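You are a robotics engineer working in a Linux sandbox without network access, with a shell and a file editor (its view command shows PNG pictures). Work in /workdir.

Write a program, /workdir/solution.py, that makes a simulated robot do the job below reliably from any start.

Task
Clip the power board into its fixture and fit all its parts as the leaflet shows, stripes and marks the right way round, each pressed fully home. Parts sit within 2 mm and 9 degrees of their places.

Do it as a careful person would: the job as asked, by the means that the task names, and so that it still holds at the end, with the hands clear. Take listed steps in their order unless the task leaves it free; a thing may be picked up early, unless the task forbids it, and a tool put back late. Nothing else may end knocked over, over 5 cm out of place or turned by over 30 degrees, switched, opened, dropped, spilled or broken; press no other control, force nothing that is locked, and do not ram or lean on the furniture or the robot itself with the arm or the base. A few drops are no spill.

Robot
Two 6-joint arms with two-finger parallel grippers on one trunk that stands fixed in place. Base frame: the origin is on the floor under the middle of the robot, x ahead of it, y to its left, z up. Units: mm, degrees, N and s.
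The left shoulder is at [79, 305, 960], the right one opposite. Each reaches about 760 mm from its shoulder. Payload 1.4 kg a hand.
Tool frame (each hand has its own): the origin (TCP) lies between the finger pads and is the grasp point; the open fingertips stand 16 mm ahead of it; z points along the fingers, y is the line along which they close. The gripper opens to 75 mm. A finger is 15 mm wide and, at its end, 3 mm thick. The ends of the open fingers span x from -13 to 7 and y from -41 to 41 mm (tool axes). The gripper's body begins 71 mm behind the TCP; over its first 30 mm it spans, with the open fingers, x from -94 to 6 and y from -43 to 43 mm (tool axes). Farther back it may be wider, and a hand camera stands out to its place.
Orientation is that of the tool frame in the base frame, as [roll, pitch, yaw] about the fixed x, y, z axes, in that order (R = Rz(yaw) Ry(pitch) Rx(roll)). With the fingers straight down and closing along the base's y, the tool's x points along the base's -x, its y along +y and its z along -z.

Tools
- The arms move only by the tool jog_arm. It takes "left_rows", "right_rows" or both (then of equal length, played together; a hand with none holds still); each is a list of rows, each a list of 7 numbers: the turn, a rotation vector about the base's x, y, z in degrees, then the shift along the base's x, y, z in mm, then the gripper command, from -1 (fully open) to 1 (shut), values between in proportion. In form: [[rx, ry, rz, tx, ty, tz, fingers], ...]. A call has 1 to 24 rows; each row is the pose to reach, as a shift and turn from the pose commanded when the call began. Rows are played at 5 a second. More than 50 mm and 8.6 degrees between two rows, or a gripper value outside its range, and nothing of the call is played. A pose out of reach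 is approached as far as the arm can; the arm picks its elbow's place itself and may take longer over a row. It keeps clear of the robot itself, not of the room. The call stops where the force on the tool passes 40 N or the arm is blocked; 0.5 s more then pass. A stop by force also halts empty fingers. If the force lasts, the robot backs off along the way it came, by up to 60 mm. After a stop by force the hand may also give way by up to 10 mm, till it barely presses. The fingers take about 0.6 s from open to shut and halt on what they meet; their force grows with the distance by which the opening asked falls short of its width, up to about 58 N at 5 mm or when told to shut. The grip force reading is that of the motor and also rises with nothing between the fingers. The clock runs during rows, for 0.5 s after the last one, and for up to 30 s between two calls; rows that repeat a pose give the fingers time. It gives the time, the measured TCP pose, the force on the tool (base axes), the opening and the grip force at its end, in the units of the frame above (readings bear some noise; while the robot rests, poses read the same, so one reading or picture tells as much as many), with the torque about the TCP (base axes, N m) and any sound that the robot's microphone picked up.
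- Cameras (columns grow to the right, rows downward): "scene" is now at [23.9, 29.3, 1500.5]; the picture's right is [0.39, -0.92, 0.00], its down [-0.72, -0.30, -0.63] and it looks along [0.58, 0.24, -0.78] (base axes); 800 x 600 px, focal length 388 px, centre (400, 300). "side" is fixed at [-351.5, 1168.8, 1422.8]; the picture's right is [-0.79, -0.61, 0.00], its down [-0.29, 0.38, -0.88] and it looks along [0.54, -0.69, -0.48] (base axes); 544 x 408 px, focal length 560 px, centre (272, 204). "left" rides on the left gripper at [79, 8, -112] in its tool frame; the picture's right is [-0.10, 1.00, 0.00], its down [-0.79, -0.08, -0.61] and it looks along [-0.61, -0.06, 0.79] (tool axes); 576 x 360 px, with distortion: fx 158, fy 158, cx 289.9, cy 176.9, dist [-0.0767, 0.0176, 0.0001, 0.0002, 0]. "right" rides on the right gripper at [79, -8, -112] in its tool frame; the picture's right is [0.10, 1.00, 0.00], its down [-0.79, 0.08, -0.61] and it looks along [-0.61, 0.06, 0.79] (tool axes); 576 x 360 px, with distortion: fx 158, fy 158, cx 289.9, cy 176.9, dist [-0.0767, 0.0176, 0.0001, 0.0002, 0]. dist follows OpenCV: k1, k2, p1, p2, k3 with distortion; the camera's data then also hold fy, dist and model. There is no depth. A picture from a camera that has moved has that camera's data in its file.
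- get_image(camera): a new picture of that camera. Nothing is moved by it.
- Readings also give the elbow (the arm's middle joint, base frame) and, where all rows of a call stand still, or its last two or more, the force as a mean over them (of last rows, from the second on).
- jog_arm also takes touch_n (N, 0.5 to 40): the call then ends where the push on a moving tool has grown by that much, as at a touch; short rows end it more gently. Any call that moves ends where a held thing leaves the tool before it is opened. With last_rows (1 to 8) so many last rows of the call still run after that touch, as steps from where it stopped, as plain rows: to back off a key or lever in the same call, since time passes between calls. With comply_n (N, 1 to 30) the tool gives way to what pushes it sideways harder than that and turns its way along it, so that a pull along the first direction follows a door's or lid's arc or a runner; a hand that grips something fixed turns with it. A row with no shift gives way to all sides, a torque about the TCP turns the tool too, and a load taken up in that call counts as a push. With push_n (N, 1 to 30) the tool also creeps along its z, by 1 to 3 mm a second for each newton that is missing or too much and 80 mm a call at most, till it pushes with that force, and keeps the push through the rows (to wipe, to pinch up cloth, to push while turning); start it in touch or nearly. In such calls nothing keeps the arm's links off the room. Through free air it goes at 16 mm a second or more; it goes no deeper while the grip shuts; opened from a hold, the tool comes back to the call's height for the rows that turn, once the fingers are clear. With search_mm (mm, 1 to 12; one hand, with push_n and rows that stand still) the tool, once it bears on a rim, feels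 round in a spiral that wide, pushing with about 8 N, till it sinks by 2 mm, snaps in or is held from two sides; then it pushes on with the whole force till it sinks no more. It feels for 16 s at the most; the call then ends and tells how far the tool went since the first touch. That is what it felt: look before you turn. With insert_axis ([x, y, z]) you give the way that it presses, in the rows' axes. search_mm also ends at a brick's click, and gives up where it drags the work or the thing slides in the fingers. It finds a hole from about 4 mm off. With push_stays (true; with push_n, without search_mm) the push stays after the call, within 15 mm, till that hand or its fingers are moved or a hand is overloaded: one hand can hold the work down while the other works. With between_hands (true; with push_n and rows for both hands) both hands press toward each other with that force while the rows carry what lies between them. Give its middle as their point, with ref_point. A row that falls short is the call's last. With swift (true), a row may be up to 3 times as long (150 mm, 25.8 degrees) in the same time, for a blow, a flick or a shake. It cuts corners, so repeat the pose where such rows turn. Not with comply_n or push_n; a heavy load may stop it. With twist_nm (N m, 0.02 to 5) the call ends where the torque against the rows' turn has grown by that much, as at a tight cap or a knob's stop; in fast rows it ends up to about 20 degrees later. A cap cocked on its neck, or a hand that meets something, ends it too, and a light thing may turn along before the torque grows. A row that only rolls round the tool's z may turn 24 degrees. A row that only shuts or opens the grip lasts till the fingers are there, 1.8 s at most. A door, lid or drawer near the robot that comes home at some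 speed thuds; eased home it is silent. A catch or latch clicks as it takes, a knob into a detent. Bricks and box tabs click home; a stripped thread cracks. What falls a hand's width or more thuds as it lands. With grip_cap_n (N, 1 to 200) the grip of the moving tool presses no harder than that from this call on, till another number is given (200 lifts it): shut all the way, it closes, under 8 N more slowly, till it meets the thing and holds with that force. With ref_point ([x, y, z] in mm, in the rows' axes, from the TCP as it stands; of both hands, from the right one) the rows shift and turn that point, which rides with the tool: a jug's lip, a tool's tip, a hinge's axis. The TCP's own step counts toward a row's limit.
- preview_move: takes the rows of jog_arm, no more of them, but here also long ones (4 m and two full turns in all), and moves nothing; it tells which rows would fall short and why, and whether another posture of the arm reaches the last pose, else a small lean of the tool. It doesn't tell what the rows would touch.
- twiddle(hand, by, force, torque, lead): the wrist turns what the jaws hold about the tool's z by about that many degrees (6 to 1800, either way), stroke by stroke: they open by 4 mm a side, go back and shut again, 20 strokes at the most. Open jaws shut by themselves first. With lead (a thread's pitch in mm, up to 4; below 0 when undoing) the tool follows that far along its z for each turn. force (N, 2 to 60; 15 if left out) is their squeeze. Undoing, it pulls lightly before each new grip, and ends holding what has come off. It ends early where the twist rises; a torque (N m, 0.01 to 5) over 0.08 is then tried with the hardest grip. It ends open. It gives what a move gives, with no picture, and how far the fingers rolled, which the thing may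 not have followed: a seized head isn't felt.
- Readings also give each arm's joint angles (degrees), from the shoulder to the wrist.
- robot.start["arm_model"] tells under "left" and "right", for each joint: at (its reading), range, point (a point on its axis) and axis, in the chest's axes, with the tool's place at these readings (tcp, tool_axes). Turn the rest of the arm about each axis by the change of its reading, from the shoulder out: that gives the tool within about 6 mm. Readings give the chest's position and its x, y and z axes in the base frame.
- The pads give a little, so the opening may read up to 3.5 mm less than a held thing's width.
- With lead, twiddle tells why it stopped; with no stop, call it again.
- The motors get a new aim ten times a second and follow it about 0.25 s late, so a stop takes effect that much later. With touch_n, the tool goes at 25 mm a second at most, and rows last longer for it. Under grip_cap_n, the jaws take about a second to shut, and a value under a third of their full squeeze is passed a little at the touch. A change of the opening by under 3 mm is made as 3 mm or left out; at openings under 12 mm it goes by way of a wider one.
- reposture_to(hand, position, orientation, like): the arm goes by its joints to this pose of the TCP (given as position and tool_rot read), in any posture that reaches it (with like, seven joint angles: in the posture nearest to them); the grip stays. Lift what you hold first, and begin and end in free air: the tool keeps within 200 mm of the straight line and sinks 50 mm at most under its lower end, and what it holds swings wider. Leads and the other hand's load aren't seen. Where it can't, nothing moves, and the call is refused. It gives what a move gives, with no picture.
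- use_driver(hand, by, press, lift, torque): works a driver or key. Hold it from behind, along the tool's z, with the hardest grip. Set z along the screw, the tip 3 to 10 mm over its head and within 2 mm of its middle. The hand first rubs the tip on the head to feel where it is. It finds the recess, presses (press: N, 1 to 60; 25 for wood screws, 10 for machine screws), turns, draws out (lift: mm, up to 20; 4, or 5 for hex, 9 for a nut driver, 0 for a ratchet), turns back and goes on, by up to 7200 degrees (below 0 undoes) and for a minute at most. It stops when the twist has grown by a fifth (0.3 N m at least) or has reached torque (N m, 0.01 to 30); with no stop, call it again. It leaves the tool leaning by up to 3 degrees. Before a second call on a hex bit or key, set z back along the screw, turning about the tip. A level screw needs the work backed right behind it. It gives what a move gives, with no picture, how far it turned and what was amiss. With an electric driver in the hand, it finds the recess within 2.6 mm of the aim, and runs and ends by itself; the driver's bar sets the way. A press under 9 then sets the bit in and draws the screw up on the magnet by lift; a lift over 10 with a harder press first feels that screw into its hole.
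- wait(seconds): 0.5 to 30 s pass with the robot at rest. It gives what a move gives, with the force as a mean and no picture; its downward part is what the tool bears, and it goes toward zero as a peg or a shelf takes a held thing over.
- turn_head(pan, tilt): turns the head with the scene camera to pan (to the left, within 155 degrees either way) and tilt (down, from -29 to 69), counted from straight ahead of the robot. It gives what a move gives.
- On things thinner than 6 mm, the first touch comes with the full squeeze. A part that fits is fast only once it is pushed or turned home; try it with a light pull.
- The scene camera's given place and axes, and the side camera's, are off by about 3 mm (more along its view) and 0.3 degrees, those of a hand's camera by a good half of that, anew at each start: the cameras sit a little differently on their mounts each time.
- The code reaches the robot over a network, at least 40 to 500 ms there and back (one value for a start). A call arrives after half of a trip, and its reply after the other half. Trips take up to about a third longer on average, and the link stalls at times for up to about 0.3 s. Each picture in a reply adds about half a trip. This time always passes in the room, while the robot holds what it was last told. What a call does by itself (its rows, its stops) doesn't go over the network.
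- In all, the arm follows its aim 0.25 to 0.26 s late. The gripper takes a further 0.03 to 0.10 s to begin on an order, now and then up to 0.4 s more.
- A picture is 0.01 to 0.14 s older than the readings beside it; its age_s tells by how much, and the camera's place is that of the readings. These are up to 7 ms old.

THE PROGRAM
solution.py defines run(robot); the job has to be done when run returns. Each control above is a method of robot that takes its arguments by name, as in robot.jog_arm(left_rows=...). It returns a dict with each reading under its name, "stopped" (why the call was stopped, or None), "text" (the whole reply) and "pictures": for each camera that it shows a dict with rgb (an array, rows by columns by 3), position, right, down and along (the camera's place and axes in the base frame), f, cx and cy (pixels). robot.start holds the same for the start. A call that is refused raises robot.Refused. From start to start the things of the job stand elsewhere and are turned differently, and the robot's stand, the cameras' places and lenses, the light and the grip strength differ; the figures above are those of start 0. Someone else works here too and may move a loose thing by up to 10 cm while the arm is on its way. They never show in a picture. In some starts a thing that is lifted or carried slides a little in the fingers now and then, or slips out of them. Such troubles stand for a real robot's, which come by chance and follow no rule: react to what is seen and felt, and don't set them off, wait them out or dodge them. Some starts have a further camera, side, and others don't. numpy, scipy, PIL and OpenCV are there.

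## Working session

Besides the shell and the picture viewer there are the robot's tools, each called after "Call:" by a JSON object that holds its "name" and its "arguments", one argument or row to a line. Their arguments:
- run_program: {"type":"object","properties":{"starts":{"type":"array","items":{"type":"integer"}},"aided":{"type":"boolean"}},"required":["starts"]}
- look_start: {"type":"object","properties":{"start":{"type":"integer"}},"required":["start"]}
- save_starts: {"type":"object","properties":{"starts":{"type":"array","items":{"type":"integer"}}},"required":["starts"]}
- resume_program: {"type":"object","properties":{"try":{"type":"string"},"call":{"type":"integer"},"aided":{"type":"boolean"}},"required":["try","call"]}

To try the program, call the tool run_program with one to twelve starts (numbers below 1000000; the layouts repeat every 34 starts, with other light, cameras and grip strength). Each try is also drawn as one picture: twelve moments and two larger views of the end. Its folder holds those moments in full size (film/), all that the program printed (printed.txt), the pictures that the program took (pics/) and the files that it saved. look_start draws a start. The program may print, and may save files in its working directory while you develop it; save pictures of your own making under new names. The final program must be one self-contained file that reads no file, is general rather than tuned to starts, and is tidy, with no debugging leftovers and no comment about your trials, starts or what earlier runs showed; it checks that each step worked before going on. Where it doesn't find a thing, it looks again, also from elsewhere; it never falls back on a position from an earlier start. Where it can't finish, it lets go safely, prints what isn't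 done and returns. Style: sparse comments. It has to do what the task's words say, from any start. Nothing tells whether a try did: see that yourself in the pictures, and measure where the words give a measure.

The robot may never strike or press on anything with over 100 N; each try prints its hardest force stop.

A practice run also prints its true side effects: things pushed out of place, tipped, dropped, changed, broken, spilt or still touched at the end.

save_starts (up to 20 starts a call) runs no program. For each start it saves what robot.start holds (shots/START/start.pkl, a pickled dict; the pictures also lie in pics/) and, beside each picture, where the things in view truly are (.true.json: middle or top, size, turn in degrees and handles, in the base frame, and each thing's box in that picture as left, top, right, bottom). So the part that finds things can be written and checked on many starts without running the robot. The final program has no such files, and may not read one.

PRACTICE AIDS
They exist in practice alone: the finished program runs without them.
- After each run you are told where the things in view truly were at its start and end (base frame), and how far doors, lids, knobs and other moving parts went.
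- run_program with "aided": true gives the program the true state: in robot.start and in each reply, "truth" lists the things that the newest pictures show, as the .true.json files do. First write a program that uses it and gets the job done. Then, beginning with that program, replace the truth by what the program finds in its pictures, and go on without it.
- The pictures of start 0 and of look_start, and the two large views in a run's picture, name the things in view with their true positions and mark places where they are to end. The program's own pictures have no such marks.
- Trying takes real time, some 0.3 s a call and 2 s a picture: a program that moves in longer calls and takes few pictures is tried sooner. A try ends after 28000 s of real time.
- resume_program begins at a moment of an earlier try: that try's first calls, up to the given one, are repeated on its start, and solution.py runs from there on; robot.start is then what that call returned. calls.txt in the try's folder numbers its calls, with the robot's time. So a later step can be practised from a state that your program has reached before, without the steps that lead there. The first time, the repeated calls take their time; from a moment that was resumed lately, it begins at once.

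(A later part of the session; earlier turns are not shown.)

```bash
cd /workdir && cat src/i_work.py
```

```text
# ---------------------------------------------------------------- handling

def raised(T, height):
    """A tool pose lifted without taking a finger toward what lies between them."""
    return shifted(T, height * unit(UP - T[2, 1] * T[:3, 1]))


def squared(kind, T):
    """How a part comes to sit in the tool frame when the fingers shut on it, and its width there."""
    across = T[1, :3]
    axis = int(np.argmax(np.abs(across)))
    if kind.axis is None or axis == kind.axis:
        normal = np.sign(across[axis]) * np.eye(3)[axis]
    else:
        normal, axis = unit(across * (np.arange(3) != kind.axis)), 1
    face = next(face for face in (*kind.pinches, *kind.makeshift, kind.ends) if face.across == axis)
    T = turned(T, rotation(np.cross(T[:3, :3] @ normal, (0, 1, 0))), apply(T, face.centre))
    return shifted(T, (0, -apply(T, face.centre)[1], 0)), round(2 * face.half[axis])


class Hunt:
    """The search for the holes that a held thing goes into: it is dabbed down wherever they are likeliest to be.

    A spot is a shift along x and y and a turn, given as the way that it takes the pins."""

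    def __init__(self, bench, part, base, seat, level, doubt):
        self.bench, self.arm, self.part, self.base, self.seat = bench, part.holder, part, base, seat
        self.spin = part.kind.alike[np.argmin(angle(base.T @ seat @ part.kind.alike, part.world))]
        self.lever = max(max(map(norm, part.model.legs), default=90), 7.5)
        self.guesses = CHANCE.multivariate_normal(np.zeros(6), doubt, 600)[:, [0, 1, 5]] * (1, 1, self.lever) * CHANCE.choice((1, 1, 2), (600, 1))
        self.level, self.highest, self.landings, self.bias, self.spot = level, level + 2.2, np.zeros((0, 4)), np.zeros(3), None

    def over(self, *heights):
        turn = rz(self.spot[2] / self.lever)
        return [self.base.T @ self.seat @ pose(turn, (*self.spot[:2], self.level + z)) @ self.spin @ inv(self.part.T) for z in heights]

    def stance(self):
        """The thing's spot and height by the camera alone, as a load bends the arm more than it reads."""
        view, board = View(self.bench, self.arm), self.part is self.bench.board
        self.view = view
        off = inv(view.glance(self.base) @ self.seat) @ (view.glance(self.part) if board else self.part.world) @ inv(self.spin)
        return np.r_[off[:2, 3], heading(off) * self.lever, apply(off, BOARD_CORNERS * board)[:, 2].max()]

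    def likeliest(self):
        """The best spot to try next; where it has dipped a little, the place was right and the turn wrong."""
        close = np.exp(-cdist(self.guesses, self.landings[:, :3]) ** 2)
        above, z = np.exp(-cdist(self.guesses[:, :2], self.landings[:, :2]) ** 2), self.landings[:, 3]
        dipped = (z < self.level - 1) | (z < np.minimum(maximum_filter(z, 3), self.level) - 0.45) & (self.part.kind.axis == 2)
        odds = np.where(dipped, 0.15 + above - 0.7 * close, 1 - 0.6 * close - 0.3 * above).prod(1)
        return self.guesses[np.argmax(np.exp(-cdist(self.guesses, self.guesses) ** 2 / 1.5) @ odds)]

    def dab(self, push, spot=None):
        """Sets the thing down once; gives how far it sank."""
        rise = [] if self.spot is None else self.over(-2, -1, 0, 2, 4)
        self.spot = (self.likeliest() if spot is None else spot) - self.bias
        self.arm.settle(*self.over(6), 2, via=rise + self.over(6))
        self.arm.bear(push, apply(self.base.T @ self.seat, self.part.model.middle), *self.over(4, 2.5, 1, -0.5, -2))
        self.landings = np.r_[self.landings, [self.stance()]]
        self.bias += (self.landings[-1, :3] - self.spot - self.bias) / (min(len(self.landings), 4) + 0.4)
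        self.level = min(np.percentile(self.landings[:, 3], 70, method="higher"), self.highest)
        self.bench.dabbed(self.part, len(self.landings), self.spot, self.landings[-1], self.level)
        return self.level - self.landings[-1, 3]

    def leave(self):
        self.arm.glide(*self.over(-2, 0, 3, 6, 35), step=10)


class Worker(Planner):
    def look(self, arm, *things, least=0.4):
        view = View(self, arm)
        return all([view.observe(thing, least) for thing in things])

    def examine(self, view, part):
        """Finds a part that may have shifted, and which way round it is."""
        scale = 0.4 if part is self.board else 1
        if not part.holder:
            self.belief.blur(part, part.doubt((1.5, 1.5, 0.1), (0.3, 0.3, 3 * scale)))
        for least in (0.5, 0.6):
            if part.rivals:
                view.weigh(part)
            if view.observe(part, least):
                return True
            self.belief.blur(part, part.doubt((3, 0.3, 3), (1, 9 * scale, 1)) if part.holder else part.doubt((6, 6, 0.5), (2, 2, 10 * scale)))
        return False

    def check(self, part):
        """Looks at a loose part from new sides till it is clear how it lies; tells whether it came to that."""
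        arm, misses = self.nearer(part.middle), 0
        self.make_way(arm, part.middle)
        for _ in range(3):
            if not self.face(arm, part):
                break
            view, before = View(self, arm), part.T
            if self.examine(view, part):
                if not part.doubtful and angle(before, part.T) < 12:
                    return True
            elif part is self.board or not self.refind(view, part):
                misses += 1
                if misses > 1:
                    self.forget(part)
        return False

    def refind(self, view, part):
        found = self.classify(view.picture(part), part.middle, [part.name])
        for score, _, name, guesses in found:
            if name == part.name and score > 0.6 * found[0][0]:
                self.recognise(view, part, guesses)
                return True
        return False

    def meet(self, part, options, distance):
        """Brings a held part and the other hand together; gives the option that this came to."""
        giver, taker = part.holder, self.other(part.holder)
        for A, option in self.meetings(part, options, distance) if len(options) else []:
            goal = giver.joints(A)
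            if not self.passable(giver, goal) or self.room(giver, A[None]) < 20:
                self.park(taker)
            now, giver.q = giver.q, goal
            clear = self.passable(taker, taker.joints(back(part.world @ option.T[0], distance)))
            giver.q = now
            if clear:
                self.travel(giver, goal)
                self.travel(taker, back(part.world @ option.T[0], distance), min(option.width[0] + 15, 75) if distance else None)
                return option

    def gauge(self, part):
        """Shows a held part to the other hand's camera, to learn how it sits in the fingers."""
        arm, helper = part.holder, self.other(part.holder)
        self.belief.blur(part, part.doubt((1.5, 0.1, 1.5), (0.3, 4, 0.3)) + spread(0, 11 * (np.arange(3) == part.kind.axis)))
        for k in range(4):
            if not self.meet(part, self.showings(part), 0):
                self.park(helper)
                continue
            views, before = [View(self, helper), View(self, arm)], part.T
            for view in views:
                view.take_bearings()
            seen = all([self.examine(view, part) for view in views])
            part.gauged = views[1].in_hand(part, part.T).T
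            if seen and angle(before, part.T) < 8 and norm(before[:3, 3] - part.T[:3, 3]) < 4 and (k > 1 or not part.doubtful):
                return
        if part.gauged is None:
            part.gauged = View(self, arm).in_hand(part, part.T).T

    def unmoved(self, part, view):
        """Whether a part still sits in the fingers as it was gauged."""
        now, then = view.in_hand(part, part.gauged), view.in_hand(part, part.gauged, 0.04)
        a, b = (view.picture().project(apply(view.arm.tool @ T, part.model.hull)) for T in (now.T, part.gauged))
        moved = self.slid(norm(a - b, axis=1).mean()) > 1.8 + 0.7 * part.slides and now.gain > then.gain + 15
        if moved or max(now.match, then.match) < 0.3 - 0.15 * part.slides:
            part.gauged, part.slides = None, part.slides + 1
        return part.gauged is not None

    def slid(self, x):
        return x

    def seize(self, arm, part):
        arm.grip(0)
        T, width = squared(part.kind, inv(arm.tool) @ part.world)
        if not width - 4.5 - PIN * (abs(T[1, 2]) > 0.9) < arm.gap < width + 3:
            arm.grip(min(width + 14, 75))
            return False
        giver, opening = part.holder, part.width + 12
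        part.put(T, spread((1.2, 0.3, 1.2), (0.7, 3, 0.7), pose(T[:3, :3].T, apply(inv(T), TIP))), arm)
        part.width, part.merit, part.tried, part.proof = width, 1, [], UNPROVEN
        arm.clamped, arm.weight = arm.gap, part.kind.weight
        if giver:
            giver.grip(opening)
        return True

    def release(self, part, spare=12, rise=40):
        arm = part.holder
        part.put(part.world, spread(1, 20 / norm(part.model.box.half) + 0.5, pose(None, part.model.middle)))
        arm.grip(part.width + spare)
        arm.glide(raised(arm.tool, 12), raised(arm.tool, rise), step=10)

    def hold_plate(self, part):
        """Where a gripped part stands in the holes of a plate, holds that down with the other hand, and gives that hand."""
        helper = self.other(part.holder)
        for touch in self.footholds(helper, part):
            self.travel(helper, shifted(touch, 25 * UP), 10)
            helper.bear(14, None, *[shifted(touch, z * UP) for z in (15, 8, 4, 2, 0, -2)])
            return helper

    def pick(self, arm, part, grasp):
        G, twist = grasp.T[0], 1 - np.abs(grasp.T[0, :3, 1]).max() if part.kind.axis is None else 0
        part.tried.append(G)
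        self.make_way(arm, part.middle)
        self.travel(arm, raised(part.T @ G, 30), min(grasp.width[0] + 15 + 80 * twist, 75))
        view, before = View(self, arm), part.T
        seen, part.dazzling = self.examine(view, part) or view.in_place(part) or part.dazzling, False
        if not seen or norm(apply(before, part.model.middle) - part.middle) > 12 or angle(before, part.T) > 20:
            part.dazzling = self.check(part) and not seen and part.lies_at(before, 4, 6)
            return False
        arm.settle(raised(part.T @ G, 10), 2, 10)
        self.look(arm, part)
        arm.settle(part.T @ G, 1.2, 5)
        held, level = self.seize(arm, part), arm.tip[2]
        helper = held and self.hold_plate(part)
        arm.glide(raised(arm.tool, 10), shifted(arm.tool, 35 * UP), step=10)
        if not held:
            self.forget(part)
        if part is not self.board:
            part.suspect(part.kind.flips, -50)
            for pull in (14, 20, 26, 32):
                if arm.tip[2] < level + 15:
                    arm.bear(-pull, part.middle)
                    arm.bear(0, part.middle)
        if helper:
            helper.bear(0)
            helper.glide(shifted(helper.tool, 30 * UP), step=10)
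        return True

    def shove(self, part):
        """Pushes a thing that can't be gripped where it lies a little way, with the shut fingers."""
        arm = self.nearer(part.middle)
        for way, touch in self.shoves(arm, part):
            self.make_way(arm, part.middle)
            self.travel(arm, shifted(touch, 30 * UP), 4)
            arm.settle(touch, 2)
            arm.glide(*[shifted(touch, d * way + z * UP) for d, z in ((30, 0), (24, 2), (24, 30))], step=5)
            part.put(shifted(part.T, 22 * way), part.doubt((8, 8, 3), (4, 4, 15)))
            part.unsettle()
            return self.check(part)
        self.forget(part, "can't be got at")

    def forget(self, part, why="is not where it was"):
        if part is self.board:
            self.board = None
        else:
            self.parts.remove(part)
            self.duds.append((part.name, part.middle))
        raise Trouble(f"the {part.name} {why}")

    def put_down(self, part, place):
        arm = part.holder
        self.make_way(arm, place[:3, 3])
        self.travel(arm, shifted(place, 25 * UP) @ inv(part.T))
        arm.glide(*[shifted(place, z * UP) @ inv(part.T) for z in (6, 3, 0, -2, -3.5)], step=8)
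        self.release(part)
        part.put(place, part.doubt((5, 5, 1), (4, 4, 8)))
        part.unsettle()
        self.examine(View(self, arm), part)
        self.check(part)

    def hand_over(self, part, options):
        """Passes a part to the other hand; tells whether there is a way to."""
        giver, taker = part.holder, self.other(part.holder)
        grasp = self.meet(part, options, 55)
        if not grasp:
            return False
        view = View(self, giver)
        view.take_bearings()
        if not self.unmoved(part, view):
            return True
        for distance in (25, 8, 0):
            view = View(self, taker)
            view.take_bearings()
            if not view.observe(part, 0.4) and distance > 20:
                part.gauged = None
                return True
            taker.settle(back(part.world @ grasp.T[0], distance), 1 + distance / 15, 5 + distance / 4)
        free = giver if self.seize(taker, part) else taker
        free.glide(back(free.tool, 15), back(free.tool, 55), step=10)
        if free is taker:
            raise Trouble(f"the {taker.hand} hand got no hold of the {part.name}")
        return True

    def dabbed(self, *a):
        pass

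    def press(self, arm, point, kind):
        """Bears down harder and harder till something snaps, short of the force at which the robot would back off."""
        start = arm.tool
        for push in [push for push in (8, 17, *range(23, 48 * kind.snaps, 4)) if push > arm.push]:
            if self.rig.snapped or not arm.bear(push, point, start) or norm(arm.force) > 33:
                break
            self.pressed(arm, push)
        arm.bear(0, point, shifted(start, min((arm.tool - start)[2, 3], 0) * UP))
        self.pressed(arm, 0)

    def pressed(self, *a):
        pass

    def lay_on(self, part, slot):
        """Sets the fuse down on its clips, again and again till it is midway between the holder's ends."""
        hunt = Hunt(self, part, self.board, slot.entry, 0, np.eye(6))
        for k in range(16):
            hunt.dab(1, np.zeros(3))
            if (np.abs(hunt.landings[-1, :2]) < np.array([0.35, 1.2]) + 0.04 * k).all():
                return True
        hunt.leave()
        return False

    def poke(self, arm, touch, point, kind):
        """Presses on a point with the fingertips."""
        arm.opening = 10
        arm.settle(shifted(touch, 9 * UP), 0.8)
        arm.glide(*[shifted(touch, z * UP) for z in (7, 5, 3, 1, -1)])
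        self.press(arm, point, kind)
        arm.glide(shifted(arm.tool, 15 * UP), step=10)
        arm.opening = 44
        arm.glide(shifted(arm.tool, 25 * UP), step=10)

    def snap_in(self, arm, part, slot, R):
        """Presses the fuse through its clips, if it lies right on them."""
        view = View(self, arm)
        view.observe(self.board)
        entry = self.board.T @ slot.entry
        part.put(entry, spread((2, 1, 2), 3))
        seen, off = view.observe(part, 0.4), (inv(entry) @ part.T)[:3, 3]
        self.dabbed(part, 99, off, off, seen)
        if not seen or (np.abs(off) < (0.9, 2.5, 9)).all():
            point = entry[:3, 3] - 3 * UP
            self.poke(arm, pose(R, point - R @ (0.75, 0, 21)), point, part.kind)

    def tamp(self, arm, part):
        """Presses on a part's top."""
        point = apply(part.T, (*part.model.middle[:2], part.model.box.corners[:, 2].max()))
        for touch in self.touches(arm, point, part)[:1]:
            self.make_way(arm, point)
            self.travel(arm, shifted(touch, 20 * UP), 10)
            self.look(arm, self.board)
            self.poke(arm, touch, point, part.kind)

    def push_home(self, part, slot):
        """Finds the holes and presses the part in. The first dab goes wide, to learn how high it stands on its pins."""
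        arm, kind, push, home = part.holder, part.kind, 12 if part.kind.snaps else 7, False
        toward = unit(apply(inv(self.board.T @ slot.seat), arm.eye) * (1, 1, 0))
        doubt = part.doubt((0.55, 0.45, 0.55), (0.7, 2, 0.7)) + spread(0, (0, 0, 5 * (kind.axis == 2)))
        doubt[:3, :3] += 0.4 * np.outer(toward, toward)
        hunt = Hunt(self, part, self.board, slot.seat, PIN, doubt)
        hunt.dab(push, (-3.5 * np.sign(slot.place[0]), 0, 0))
        hunt.guesses += 0.6 * (hunt.level - PIN - 0.2) * toward * (hunt.level > 2.5)
        for k in range(15):
            if self.rig.snapped or k > 1 and hunt.level < 2.5 or k > 4 and hunt.level >= hunt.highest:
                break
            sunk = hunt.dab(push)
            if sunk > 0.9 and hunt.level > 2.5:
                if kind.snaps or sunk < 3.8:
                    self.press(arm, part.middle, kind)
                    sunk = hunt.level - hunt.stance()[3]
                if self.rig.snapped or not self.unmoved(part, hunt.view) or (home := sunk > 3.3):
                    break
        if home or self.rig.snapped:
            arm.bear(0, part.middle)
            return True
        hunt.leave()
        return False

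    def insert(self, part, slot):
        """Fits the part that a hand holds; tells whether it got to try."""
        arm, fuse = part.holder, part.name == "fuse"
        seat = slot.entry @ part.kind.alike[self.fitting(arm, part, self.board.T @ slot.entry, part.grasp)[1][0]]
        goal = self.board.T @ seat
        self.make_way(arm, goal[:3, 3])
        high = next(h for h in (14, 24, 34, 44, 54) if h > 50 or self.room(arm, (shifted(goal, h * UP) @ inv(part.T))[None], True)[0] > 8)
        self.travel(arm, shifted(goal, high * UP) @ inv(part.T))
        view = View(self, arm)
        view.observe(self.board)
        if not self.unmoved(part, view):
            return False
        arm.settle(shifted(self.board.T @ seat, high * UP) @ inv(part.T), 1.5)
        self.rig.snapped = False
        if not (self.lay_on if fuse else self.push_home)(part, slot):
            part.gauged = None
            part.suspect(part.kind.flips, -5)
            raise Trouble(f"the {part.name} doesn't go in")
        R = arm.tool[:3, :3]
        self.release(part, 6)
        part.slot, part.rivals, part.credit = slot, [], 40
        if fuse:
            self.snap_in(arm, part, slot, R)
        part.put(self.board.T @ slot.seat, part.doubt(0.3, 0.5))
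        for presser in (arm, self.other(arm)):
            if part.kind.snaps and not self.rig.snapped and not fuse:
                self.tamp(arm := presser, part)
        part.proof = FELT if self.rig.snapped or not part.kind.snaps else UNPROVEN
        self.audit(arm, part)
        return True

    def sits(self, part, view):
        """Whether a picture shows a part down in its seat, level and the right way round; the more is known of it, the less is asked."""
        seat, picture, middle = self.board.T @ part.slot.seat, view.picture(part), part.model.middle
        found = fit(picture, part.model, seat, part.doubt((0.7, 0.7, 3), (3, 3, 1)))
        self.note(view, part, found)
        off, eye, axis = inv(seat) @ found.T, apply(inv(seat), view.arm.eye), 0 if part.kind.axis == 0 else 2
        self.turned_round(off)
        way = apply(off, middle) - middle
        shift = norm(np.cross(way, unit(eye - middle))) if part.proof >= FELT else abs(way[2])
        most, tilt = (3, 15) if part.proof >= SEEN else (2.2, 7)
        if part.proof == SETTLED:
            return convincing(found, 0.25)
        if not (convincing(found, 0.4) or found.match > 0.7) or shift > most or off[axis, axis] < math.cos(rad(tilt)):
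            return False
        right, wrong = (fit(picture, part.model, seat @ pose(rz(a)), spread(0.7, 1), (0.7, 0, 0)).gain for a in (0, math.pi))
        part.credit += (right - wrong) * part.kind.marked
        part.eyes.append(eye)
        part.proof = max(part.proof, SEEN)
        return part.credit > 0

    def fitted(self):
        return [part for part in self.parts if part.slot]

    def audit(self, arm, *parts):
        """Makes sure that some parts sit right, and the other fitted ones in sight; what doesn't counts as loose again."""
        view = View(self, arm)
        if view.observe(self.board):
            parts += tuple(part for part in self.fitted() if part not in parts and view.shows(part))
        amiss = [part for part in parts if not self.sits(part, view)]
        for part in list(amiss):
            for looker in (arm, arm, self.other(arm), self.other(arm)):
                if part in amiss and self.face(looker, part):
                    view = View(self, looker)
                    view.observe(self.board)
                    amiss = [other for other in amiss if not ((other is part or view.shows(other)) and self.sits(other, view))]
        for part in amiss:
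            part.slot = None
            part.put(part.T, part.doubt(3, 6))
            part.suspect(part.kind.flips, -10)
        if amiss:
            raise Trouble(f"the {amiss[0].name} doesn't sit right")

    def turned_round(self, *a):
        pass
```

```bash
cd /workdir && cat src/h_plan.py src/j_job.py
```

```text
# ---------------------------------------------------------------- choosing grasps

HANDING = 1.0
TURNS = Rotation.random(1500, random_state=0).as_matrix()


def back(T, distance):
    return T @ pose(None, (0, 0, -distance))


def letdown(part, G):
    """The cost of grasps that are like those that have failed on a part."""
    return sum(0.5 * (angle(G.T, T) < 25) for T in part.tried[1:][-3:])


class Planner(Scout):
    def reach(self, arm, part, G, places, spare, leeway=0, tolls=0):
        """What it costs to have each grasp on a part at the best of some places, and which place that is."""
        cost, where = np.full(len(G), np.inf), np.zeros(len(G), int)
        down = np.einsum("pk,gkc->pgc", places[:, 2, :3], G.T[:, :3, 1:3])
        p, g = np.nonzero((np.abs(down[..., 0]) < 0.45) & (down[..., 1] < -0.3))
        p, g = np.array([p, g])[:, draw(G.cost[g], 20000)]
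        W = places[p] @ G.T[g]
        free = np.minimum(slack(arm.hand, arm.joints(W)), slack(arm.hand, arm.joints(shifted(W, 25 * UP))) + 2) - leeway
        own = np.where(free > 1, 2.5 / np.maximum(free, 1), np.inf) + 3 * down[p, g, 0] ** 2 + np.broadcast_to(tolls, len(places))[p]
        for width in np.unique(G.width):
            balls = bulk(arm.hand, width + spare, leeway)
            which = np.flatnonzero(G.width[g] == width)
            own[which] += 0.3 * tight(height(W[which], balls), 0.3)
            order = which[draw(own[which] + G.cost[g[which]], len(which))]
            own[order[800:]], which = np.inf, order[:800][np.isfinite(own[order[:800]])]
            own[which] += tight(clearance(W[which], balls, self.obstacles(part), 8.0), 0.7)
        order = np.argsort(-own)
        cost[g[order]], where[g[order]] = own[order], p[order]
        return cost, where

    def fitting(self, arm, part, goal, G, leeway=0):
        if part.name == "fuse":
            G = replace(G, cost=np.where(G.width > 20, G.cost, np.inf))
        cost, where = self.reach(arm, part, G, goal @ part.kind.alike, 6, leeway)
        tools = goal @ part.kind.alike[where] @ G.T
        steep = unit(apply(tools, arm.seat[:3, 3]) - self.fixture.T[:3, 3])[:, 2]
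        cost += 6 * part.kind.snaps * np.maximum(tools[:, 2, 2] + 0.75, 0) + 12 * np.maximum(0.36 - steep, 0)
        return np.where(np.isfinite(G.cost), cost, np.inf), where

    def onward(self, arm, part, goal, G, depth):
        """The grasps that lead to a goal with no more than so many hand-overs, with the cost of the rest."""
        direct = G.plus(self.fitting(arm, part, goal, G, 4)[0])
        if not depth or not len(G):
            return direct
        takers = self.onward(self.other(arm), part, goal, grasps(part.kind), depth - 1).sample(110)
        some = G.sample(110)
        handed = some.plus(HANDING + (together(arm.hand, some, takers) + takers.cost).min(1, initial=np.inf))
        return Grasps.join([direct, handed]).plus(0)

    def picks(self, arm, part):
        G = grasps(part.kind)
        return G.plus(self.reach(arm, part, G, part.T[None], 13)[0] + letdown(part, G))

    def rough_picks(self, arm, part):
        """Grasps that need not be square to a part: the fingers turn it as they shut."""
        if part is self.board:
            return self.picks(arm, part)
        top = max([*part.T[:3, :3].T, *-part.T[:3, :3].T], key=lambda axis: axis[2])
        sets, tilts = [], [np.eye(3)] + [rotation(np.cross(top, UP))] * (part.kind.axis is None and int(top[2] < 0.99))
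        for turn, tilt in itertools.product((-28, -14, 0, 14, 28), tilts):
            twisted = turned(part.T, rz(rad(turn)) @ tilt, part.middle)
            for G in (grasps(part.kind), grasps(part.kind, True)):
                G = G.plus(self.reach(arm, part, G, twisted[None], 13 + abs(turn) // 3)[0] + angle(twisted, part.T) / 20)[:40]
                G.T = inv(part.T) @ twisted @ G.T
                sets.append(G[[clearance(T[None], bulk(arm.hand, min(width + 15 + abs(turn) // 3, 75)), [(part.model, np.eye(4))])[0] > 2.5
                               for T, width in zip(G.T, G.width)]])
        G = Grasps.join(sets)
        return G.plus(letdown(part, G))

    def touches(self, arm, point, part=None):
        """Tool poses with the fingertips at a point, which may be on a part; the most upright first."""
        yaw, lean = (g.ravel() for g in np.meshgrid(range(0, 360, 10), range(0, 62, 3)))
        R = aim(yaw, lean)
        poses, balls = pose(R, point - R @ (0.75, 0, 16) + np.outer(5.75 * np.sin(rad(lean)), UP)), bulk(arm.hand, 10)
        free = np.minimum(*(slack(arm.hand, arm.joints(shifted(poses, z * UP))) for z in (0, 30)))
        good = (free > 3) & (np.minimum(height(poses, balls), clearance(poses, balls, self.obstacles(part))) > 1.5)
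        return poses[good][np.argsort((lean + 60 / np.maximum(free, 1))[good])]

    def footholds(self, arm, part):
        """Tool poses with the fingertips on the plate that a part's pins are stuck in, if they are; those near it first."""
        low = part.model.legs and part.world[2, 2] > 0.98 and part.world[2, 3] < TABLE + 13
        for model, T in self.furniture if low else ():
            if model is not REST and (np.abs(apply(inv(T) @ part.world, part.model.legs)) < model.box.half + 3)[:, :2].all(1).any():
                spots = apply(T, CHANCE.uniform(-1, 1, (60, 3)) * (model.box.half - 12) * (1, 1, 0) + 11 * UP)
                for spot in spots[np.argsort(2 * norm(spots - part.middle, axis=1) + norm(spots - T[:3, 3], axis=1))]:
                    touches = self.touches(arm, spot)
                    for touch in touches[clearance(touches, bulk(arm.hand, 10), self.hands(arm) + self.loose()) > 15][:3]:
                        if self.room(arm, shifted(touch, 25 * UP)[None])[0] > 10 and self.passable(arm, arm.joints(shifted(touch, 25 * UP))):
                            yield touch

    def shoves(self, arm, part):
        """Ways to push a part along, each with the tool pose to begin at; those toward the fixture and toward more room first."""
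        hull, home = apply(part.T, part.model.hull) - part.middle, unit(self.fixture.middle - part.middle)
        ways = rz(rad(np.arange(0, 360, 20)))[:, :, 0]
        room = clearance(pose(None, 22 * ways + 6 * UP) @ part.T, rim(part.model, np.eye(4)), self.obstacles(part), 15.0)
        for way in ways[draw(-ways @ home - room / 5, len(ways))]:
            for touch in self.touches(arm, part.middle + ((hull @ way).min() - 13) * way + (hull[:, 2].min() + 4) * UP)[:1]:
                if slack(arm.hand, arm.joints(shifted(touch, 30 * way))) > 2:
                    yield way, touch

    def first_grasp(self, part, goal):
        """The cost, the hand and the grasp with which a part is best taken up on its way to a goal."""
        picks, best = {arm: self.picks(arm, part) for arm in self.arms.values()}, (np.inf, None, None)
        for depth, enough in enumerate((2.0, 3.5, 0) if part is not self.board else (0,)):
            for arm, G in picks.items():
                G = self.onward(arm, part, goal, G, depth)
                if len(G) and G.cost[0] < best[0]:
                    best = G.cost[0], arm, G[:1]
            if best[0] < enough:
                break
        return best

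    def best_place(self, part, goal, places, tolls=0):
        """From which of some places a part is best taken to its goal, and at what cost."""
        best = np.inf, places[0]
        for depth, enough in enumerate((2.5, 0) if part is not self.board else (0,)):
            for arm in self.arms.values():
                G = self.onward(arm, part, goal, grasps(part.kind), depth).sample(400)
                cost, where = self.reach(arm, part, G, places, 13, 3, tolls - np.min(tolls))
                if (cost + G.cost).min(initial=np.inf) < best[0]:
                    best = (cost + G.cost).min(), places[where[np.argmin(cost + G.cost)]]
            if best[0] < enough:
                break
        return best

    def takings(self, part, goal):
        """The grasps with which the other hand may take a part over."""
        giver, taker, G = part.holder, self.other(part.holder), grasps(part.kind)
        direct = self.onward(taker, part, goal, G, 0).sample(1500)
        direct = direct.plus(HANDING + together(giver.hand, part.grasp, direct)[0])
        if direct.cost.min(initial=np.inf) < 4:
            return direct.sample(12)
        some = G.sample(2000)
        some = self.onward(taker, part, goal, some.plus(HANDING + together(giver.hand, part.grasp, some)[0]), 1)
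        return Grasps.join([direct, some]).sample(12)

    def showings(self, part):
        """Poses of the other hand, in a held part's frame, from which it sees what the holder's own camera can't."""
        arm, helper, n = part.holder, self.other(part.holder), 1500
        R, middle = TURNS[CHANCE.permutation(len(TURNS))[:n]], part.model.middle
        sight = (R @ ry(rad(CHANCE.uniform(-28, -8, n))) @ rx(rad(CHANCE.uniform(-20, 20, n))))[:, :, 2]
        far = CHANCE.uniform(95, 150, n)
        cameras = middle - far[:, None] * sight
        T, holder = pose(R, cameras) @ inv(helper.seat), [(gripper(arm.hand, part.width), inv(part.T))]
        own = unit(middle - apply(inv(part.T), arm.seat[:3, 3]))
        cost = far / 80 + 3 * hidden(part.model, np.eye(4), cameras, holder) + 3 * (sight @ own) ** 2 - np.abs(sight @ part.T[1, :3])
        cost += sum(1.5 * np.maximum(sight @ unit(middle - eye), 0) ** 4 for eye in part.eyes[-3:])
        cost += np.maximum(sight[:, 2] + 0.55, 0) * (2.5 if part.doubtful or part.kind.axis == 2 else 0.8)
        cost += np.where(clearance(T, bulk(helper.hand, round(helper.gap)), holder + [(part.model, np.eye(4))]) > 22, 0, np.inf)
        return Grasps(T, np.full(n, round(helper.gap)), np.zeros(n)).plus(cost)[:60]

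    def meetings(self, part, options, distance):
        """Poses of the holder, each with an option that the other hand can get to from some distance back; the best first."""
        giver, taker = part.holder, self.other(part.holder)
        spots = np.array(list(itertools.product((300, 370, 440), (-110, 0, 110), (TABLE + 90, TABLE + 140))))
        places = pose(TURNS, spots[:, None]).reshape(-1, 4, 4) @ pose(None, -part.model.middle)
        places = places[slack(giver.hand, giver.joints(places @ inv(part.T))) > 10]
        places, options = places[CHANCE.integers(len(places), size=40000)], options[CHANCE.integers(len(options), size=40000)]
        A, B = places @ inv(part.T), places @ options.T
        qa, qb = giver.joints(A), taker.joints(B)
        free = np.minimum(slack(giver.hand, qa), slack(taker.hand, qb))
        over = np.abs(apply(inv(self.fixture.T), places[:, :3, 3])[:, :2]) < (130, 95)
        cost = options.cost + 12 / np.maximum(free, 1e-3) + 0.7 * (A[:, 2, 2] + (B @ taker.seat)[:, 2, 2]) + places[:, 2, 3] / 250
        cost += 0.3 * over.all(1) + 0.15 * np.abs(qa - giver.q).max(1)
        best = np.argsort(cost)[:min(300, (free > 8).sum())]
        A, B, options = A[best], B[best], options[best]
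        ok = apart(giver.hand, qa[best], qb[best]) > 20
        for arm, T, gap in ((giver, A, part.width), (taker, B, min(options.width.max(initial=0) + 16, 75))):
            for poses in (T, back(T, distance)):
                balls = bulk(arm.hand, gap)
                ok &= (slack(arm.hand, arm.joints(poses)) > 5) & (height(poses, balls) > 28)
                ok &= clearance(poses, balls, self.obstacles(part)) > 26
        return [(A[k], options[[k]]) for k in np.flatnonzero(ok)[:10]]



# ---------------------------------------------------------------- the job

PATIENCE = 7000


class Job(Worker):
    mishap, filled, obstructed = None, (), False

    def resting_places(self, part, rests):
        """Poses in which a part can be left for the time being, and what each costs."""
        spots = apply(self.fixture.T, [(x, y, 0) for x in range(-340, 341, 20) for y in range(-185, 150, 20)]) * (1, 1, 0) + TABLE * UP
        if part is self.board:
            return self.board_places(spots)
        room = clearance(pose(None, spots), np.array([(0, 0, 4, 0.0)]), self.obstacles(part), 70.0)
        cost = np.where((room > 30) & self.bare(spots), 25 / np.maximum(room, 1) + norm((spots - (390, 0, 0))[:, :2], axis=1) / 250, np.inf)
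        spots, cost = (a[draw(cost, min(25, np.isfinite(cost).sum()))] for a in (spots, cost))
        turns = pose(rz(rad(np.arange(0, 360, 20)))) @ np.array(rests)[:, None]
        places = pose(None, spots)[:, None] @ turns.reshape(-1, 4, 4)
        return places.reshape(-1, 4, 4), np.repeat(cost, places.shape[1])

    def board_places(self, spots):
        """The same for the board: across the fixture, on the table, or on what lies flat there."""
        across = self.fixture.T @ pose(rz(rad([s * a for s in (-1, 1) for a in range(60, 121, 15)])), (0, 0, 5.8))
        flat = pose(rz(CHANCE.uniform(0, 2 * math.pi, 4000)), CHANCE.choice(spots, 4000) + 1.6 * UP)
        flat = flat[np.all([Map.at(self.top, apply(flat, corner)) for corner in BOARD_CORNERS], 0)]
        things = [thing for thing in self.obstacles(self.board) if all(thing is not prop for prop in self.props)]
        low, high = (clearance(shifted(flat, z * UP), rim(BOARD.model, np.eye(4)), things, 8.0) > 6 for z in (0, 15))
        sets = across[:0] if self.obstructed else across, flat[low & high], shifted(flat[~low & high], 9 * UP)
        return np.concatenate(sets), np.repeat((0, 1, 2), [len(places) for places in sets])

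    def set_aside(self, part, goal):
        """Moves a part to where it can be taken up well for its goal."""
        if not part.holder:
            arm, G = min(((arm, self.rough_picks(arm, part)) for arm in self.arms.values()), key=lambda o: o[1].cost.min(initial=np.inf))
            if not len(G):
                return self.shove(part)
            if not self.pick(arm, part, G[:1]):
                return
            self.examine(View(self, arm), part)
        arm, kind = part.holder, part.kind
        hanging = [aim(0, lean)[2] @ part.T[:3, :3] for lean in (0, 25)]
        for rests in ([rest @ S for rest in kind.steady for S in kind.alike[:24:2]], [part.model.resting(-up) for up in hanging]):
            places, cost = self.resting_places(part, rests)
            for drop in (0, 4, 10):
                ways = Grasps(shifted(places, drop * UP) @ inv(part.T), np.full(len(places), part.width), cost)
                if len(ways := ways.plus(self.reach(arm, part, ways, np.eye(4)[None], 12, 3 * (not drop))[0]).sample(200)):
                    return self.put_down(part, self.best_place(part, goal, shifted(ways.T @ part.T, -drop * UP), ways.cost / 2)[1])
        raise Trouble(f"there is nowhere to put the {part.name} down")

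    def fetch(self, part, goal):
        """Takes a part up by a grasp that leads on to its goal; moves it first where that pays."""
        for limit in (2.2, 3.5, 6, 12):
            cost, arm, grasp = self.first_grasp(part, goal)
            self.planned(part, cost, arm, grasp)
            rest = max(part.kind.steady, key=lambda T: T[2, :3] @ part.T[2, :3])
            if cost > limit and self.best_place(part, goal, self.resting_places(part, [rest])[0])[0] + 1 < cost or cost > limit + 3:
                self.set_aside(part, goal)
            elif self.pick(arm, part, grasp):
                return
        raise Trouble(f"there is no good grasp on the {part.name}")

    def planned(self, *a):
        pass

    def get_bearings(self):
        places = self.survey()
        for arm in self.arms.values():
            if not arm.calibrated:
                self.park(self.other(arm))
                self.calibrate(arm)
        self.inspect(places)

    def clear_fixture(self):
        for _ in range(12):
            if not self.board:
                self.inspect(self.survey())
            if not self.blocking():
                self.inspect([place for place in self.overlook(self.fixture, 9 if self.mishap else 13) if self.in_fixture(place)])
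            if not self.blocking():
                return
            part = min(self.blocking(), key=self.hardness)
            if not part.holder:
                self.check(part)
            if part in self.blocking():
                self.set_aside(part, self.fixture.T @ SEAT @ next(s for s in SLOTS if s.kind == part.name).entry)
        raise Trouble("the fixture doesn't get empty")

    def blocking(self):
        return [part for part in self.parts if part.holder or self.in_fixture(part.middle)]

    def hardness(self, part):
        return 0 if part.holder else min(self.picks(arm, part).cost.min(initial=99) for arm in self.arms.values())

    def lay_board(self):
        if not self.board or self.mishap and not self.board.holder and not self.in_fixture(self.board.middle):
            self.clear_fixture()
        board, fixture = self.board, self.fixture
        if not board.holder:
            self.check(board)
            self.fetch(board, fixture.T @ SEAT)
        arm = board.holder
        self.examine(View(self, arm), board)
        if self.obstructed or not np.isfinite(self.fitting(arm, board, fixture.T @ SEAT, board.grasp)[0][0]):
            try:
                self.set_aside(board, fixture.T @ SEAT)
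            finally:
                self.obstructed = False
            raise Trouble("the board has to be gripped anew")
        self.make_way(arm, fixture.T[:3, 3])
        self.travel(arm, shifted(fixture.T, 28 * UP) @ inv(board.T))

        def look():
            view = View(self, arm)
            view.observe(fixture)
            self.belief.blur(board, board.doubt(1, 1))
            self.examine(view, board)

        look()
        arm.settle(shifted(fixture.T, 22 * UP) @ inv(board.T), 1.5)
        look()
        hunt, self.obstructed = Hunt(self, board, fixture, SEAT, 3, spread(0.7, 0.3)), True
        for _ in range(14):
            hunt.level = 3
            hunt.dab(4)
            if hunt.landings[-1, 3] < 1.8:
                break
        else:
            hunt.leave()
            raise Trouble("the board doesn't go into its fixture")
        arm.bear(0, board.middle)
        self.release(board)
        look()
        off = inv(fixture.T @ SEAT) @ board.T
        if norm(off[:2, 3]) > 2 or apply(off, BOARD_CORNERS)[:, 2].max() > 1.8:
            raise Trouble("the board doesn't lie flat in its fixture")
        self.mounted = True

    def stroke(self, pivot):
        """The hand and the poses with which a clip is turned on from where it stands."""
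        turns, best = np.r_[np.arange(min(self.clips[pivot], 80), 88, 6), 93], (np.inf, None, None)
        W = self.fixture.T @ np.array([wing(pivot, turn) for turn in turns])
        for arm, lean, flip in itertools.product(self.arms.values(), range(0, 51, 5), (1, -1)):
            z = aim(deg(math.atan2(W[0, 1, 3] - 300 * SIDE[arm.hand], W[0, 0, 3] - 60)), lean)[:, 2]
            y = flip * unit(np.cross(z, W[:, :3, 0]))
            x = np.cross(y, z)
            T = pose(np.stack([x, y, 0 * x + z], -1), apply(W, (3, 0, 8.5)) - 16 * z - 0.75 * x)
            n = int(np.argmin(np.r_[np.minimum(slack(arm.hand, arm.joints(T)), slack(arm.hand, arm.joints(shifted(T, 25 * UP)))) > 3, False]))
            cost = lean / 12 + 2.5 * (n < len(T)) * (1 - n / 2 / len(T))
            if n >= min(len(T), 4) and cost < best[0]:
                best = cost, arm, T[:n]
        if best[1] is None:
            raise Trouble("a clip is out of reach")
        return best[1:]

    def read_clip(self, arm, pivot):
        view = View(self, arm)
        view.observe(self.board)
        picture = view.picture()
        found = max((fit(picture, CLIP, self.fixture.T @ wing(pivot, turn), spread(1, (0.3, 0.3, 6)), (0.8, 0, 0)) for turn in range(0, 91, 15)),
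                    key=lambda e: e.gain)
        self.note(view, self.board, found)
        self.clips[pivot] = 45 + np.sign(pivot[0] * pivot[1]) * deg(heading(inv(self.fixture.T @ wing(pivot, 45)) @ found.T))

    def shut_clip(self, pivot):
        for _ in range(4):
            arm, poses = self.stroke(pivot)
            self.make_way(arm, poses[0, :3, 3])
            self.travel(arm, shifted(poses[0], 20 * UP), 17)
            self.look(arm, self.board)
            arm.settle(poses[0], 1.2, 6)
            arm.grip(0)
            arm.glide(*poses[1:], poses[-1], step=24)
            arm.grip(17)
            arm.glide(shifted(arm.tool, 25 * UP), step=10)
            self.read_clip(arm, pivot)
            if self.clips[pivot] > 85:
                return
        raise Trouble("a clip doesn't shut")

    def fit_part(self, slot):
        part = next((part for part in self.parts if part.holder and part.name == slot.kind), None)
        if part is None:
            self.let_go()
            part = self.find(slot.kind)
            if self.check(part) and part.lies_at(self.board.T @ slot.seat, 2.5, 10) and self.reinstate(part, slot):
                return
            self.fetch(part, self.board.T @ slot.entry)
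        for _ in range(6):
            if part.gauged is None:
                self.gauge(part)
            goal = self.board.T @ slot.entry
            direct = self.fitting(part.holder, part, goal, part.grasp)[0][0]
            options = self.takings(part, goal) if direct > 2.5 else part.grasp[:0]
            self.planned(part, direct, options.cost.min(initial=np.inf), None)
            if self.hand_over(part, options[options.cost < min(direct, 7)]):
                continue
            if not np.isfinite(direct):
                break
            if self.insert(part, slot):
                return
        self.set_aside(part, goal)
        raise Trouble(f"the {part.name} has to be gripped anew")

    def reinstate(self, part, slot):
        """Counts a part as fitted that a closer look shows in its seat after all, unless it has yet to snap in."""
        if not part.kind.snaps or part.proof == UNPROVEN:
            self.rig.snapped = False
            self.tamp(self.nearer(part.middle), part)
            if part.kind.snaps and not self.rig.snapped:
                return False
        part.put(self.board.T @ slot.seat, part.doubt(0.3, 0.5))
        part.slot, part.rivals, part.proof = slot, [], SETTLED
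        return True

    def vacant(self, slots):
        return [slot for slot in slots if all(part.slot is not slot for part in self.parts)]

    def fill(self, slots):
        """Fits what is missing from some slots, in their order."""
        while vacant := self.vacant(slots):
            self.fit_part(vacant[0])

    def go_on_to(self, slot):
        """Fits a slot's part, and first those that have come loose again."""
        self.fill((*self.filled, slot))
        self.filled += (slot,)

    def look_over(self):
        """Checks every part once more, from both hands."""
        self.fill(SLOTS)
        for part in self.parts:
            part.eyes = []
        for arm in self.arms.values():
            self.make_way(arm, self.board.middle)
            self.face(arm, self.board)
            self.audit(arm)
        self.audit(arm, *[part for part in self.fitted() if not part.eyes])

    def find(self, name):
        if name not in [part.name for part in self.spare()]:
            self.take_stock()
        for part in sorted(self.spare(), key=lambda part: (-min(part.merit, TRUSTED), norm(part.middle - self.fixture.middle))):
            if part.name == name:
                return part
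        raise Trouble(f"no {name} is to be seen")

    def recover(self):
        """Takes the hands up into free air, and forgets what they have lost."""
        for arm in self.arms.values():
            load = self.held(arm)
            if load and arm.gap < arm.clamped - 4:
                load.put(load.world, spread(30, 20))
                if load is self.board:
                    self.board = None
                else:
                    self.parts.remove(load)
                arm.grip(30)
            if self.room(arm, arm.tool[None])[0] < 15:
                arm.glide(raised(arm.tool, 40), step=10)

    def let_go(self):
        """Puts down whatever a hand holds."""
        for load in filter(None, map(self.held, self.arms.values())):
            self.set_aside(load, self.goal(load))

    def goal(self, part):
        slots = [slot.entry for slot in self.vacant(SLOTS) if slot.kind == part.name]
        return self.fixture.T @ SEAT @ (slots + [np.eye(4)])[0]

    def attempt(self, step, tries=10):
        """Does a step, and again after a mishap; gives what kept it from being done, if anything."""
        for k in range(tries):
            try:
                if self.mishap:
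                    self.recover()
                if k % 3 == 2:
                    self.let_go()
                step()
                self.mishap = None
                break
            except (Trouble, self.rig.robot.Refused) as trouble:
                self.mishap = trouble
                self.troubled(trouble)
            if self.rig.reply["t"] > PATIENCE:
                break
        return self.mishap

    def stand_clear(self):
        self.let_go()
        for arm in sorted(self.arms.values(), key=lambda arm: -arm.tip[2]):
            self.park(arm)

    def troubled(self, trouble):
        pass

    def steps(self):
        yield "find the things", self.get_bearings
        yield "empty the fixture", self.clear_fixture
        yield "lay the board in", self.lay_board
        for pivot in PIVOTS:
            yield "shut a clip", partial(self.shut_clip, pivot)
        yield "look round", self.take_stock
        for slot in SLOTS:
            yield f"fit the {slot.kind}", partial(self.go_on_to, slot)
        yield "see that all parts sit right", self.look_over
        yield "take the hands clear", self.stand_clear


def run(robot):
    job = Job(robot)
    steps = list(job.steps())
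    for k, (name, step) in enumerate(steps):
        if mishap := job.attempt(step):
            print(f"Not done: {name} ({mishap}).")
            if not job.mounted or min(job.clips.values()) < 60 and name != "shut a clip":
                print("Not begun:", ", ".join(later for later, _ in steps[k + 1:-1]))
                job.attempt(job.stand_clear)
                return
```

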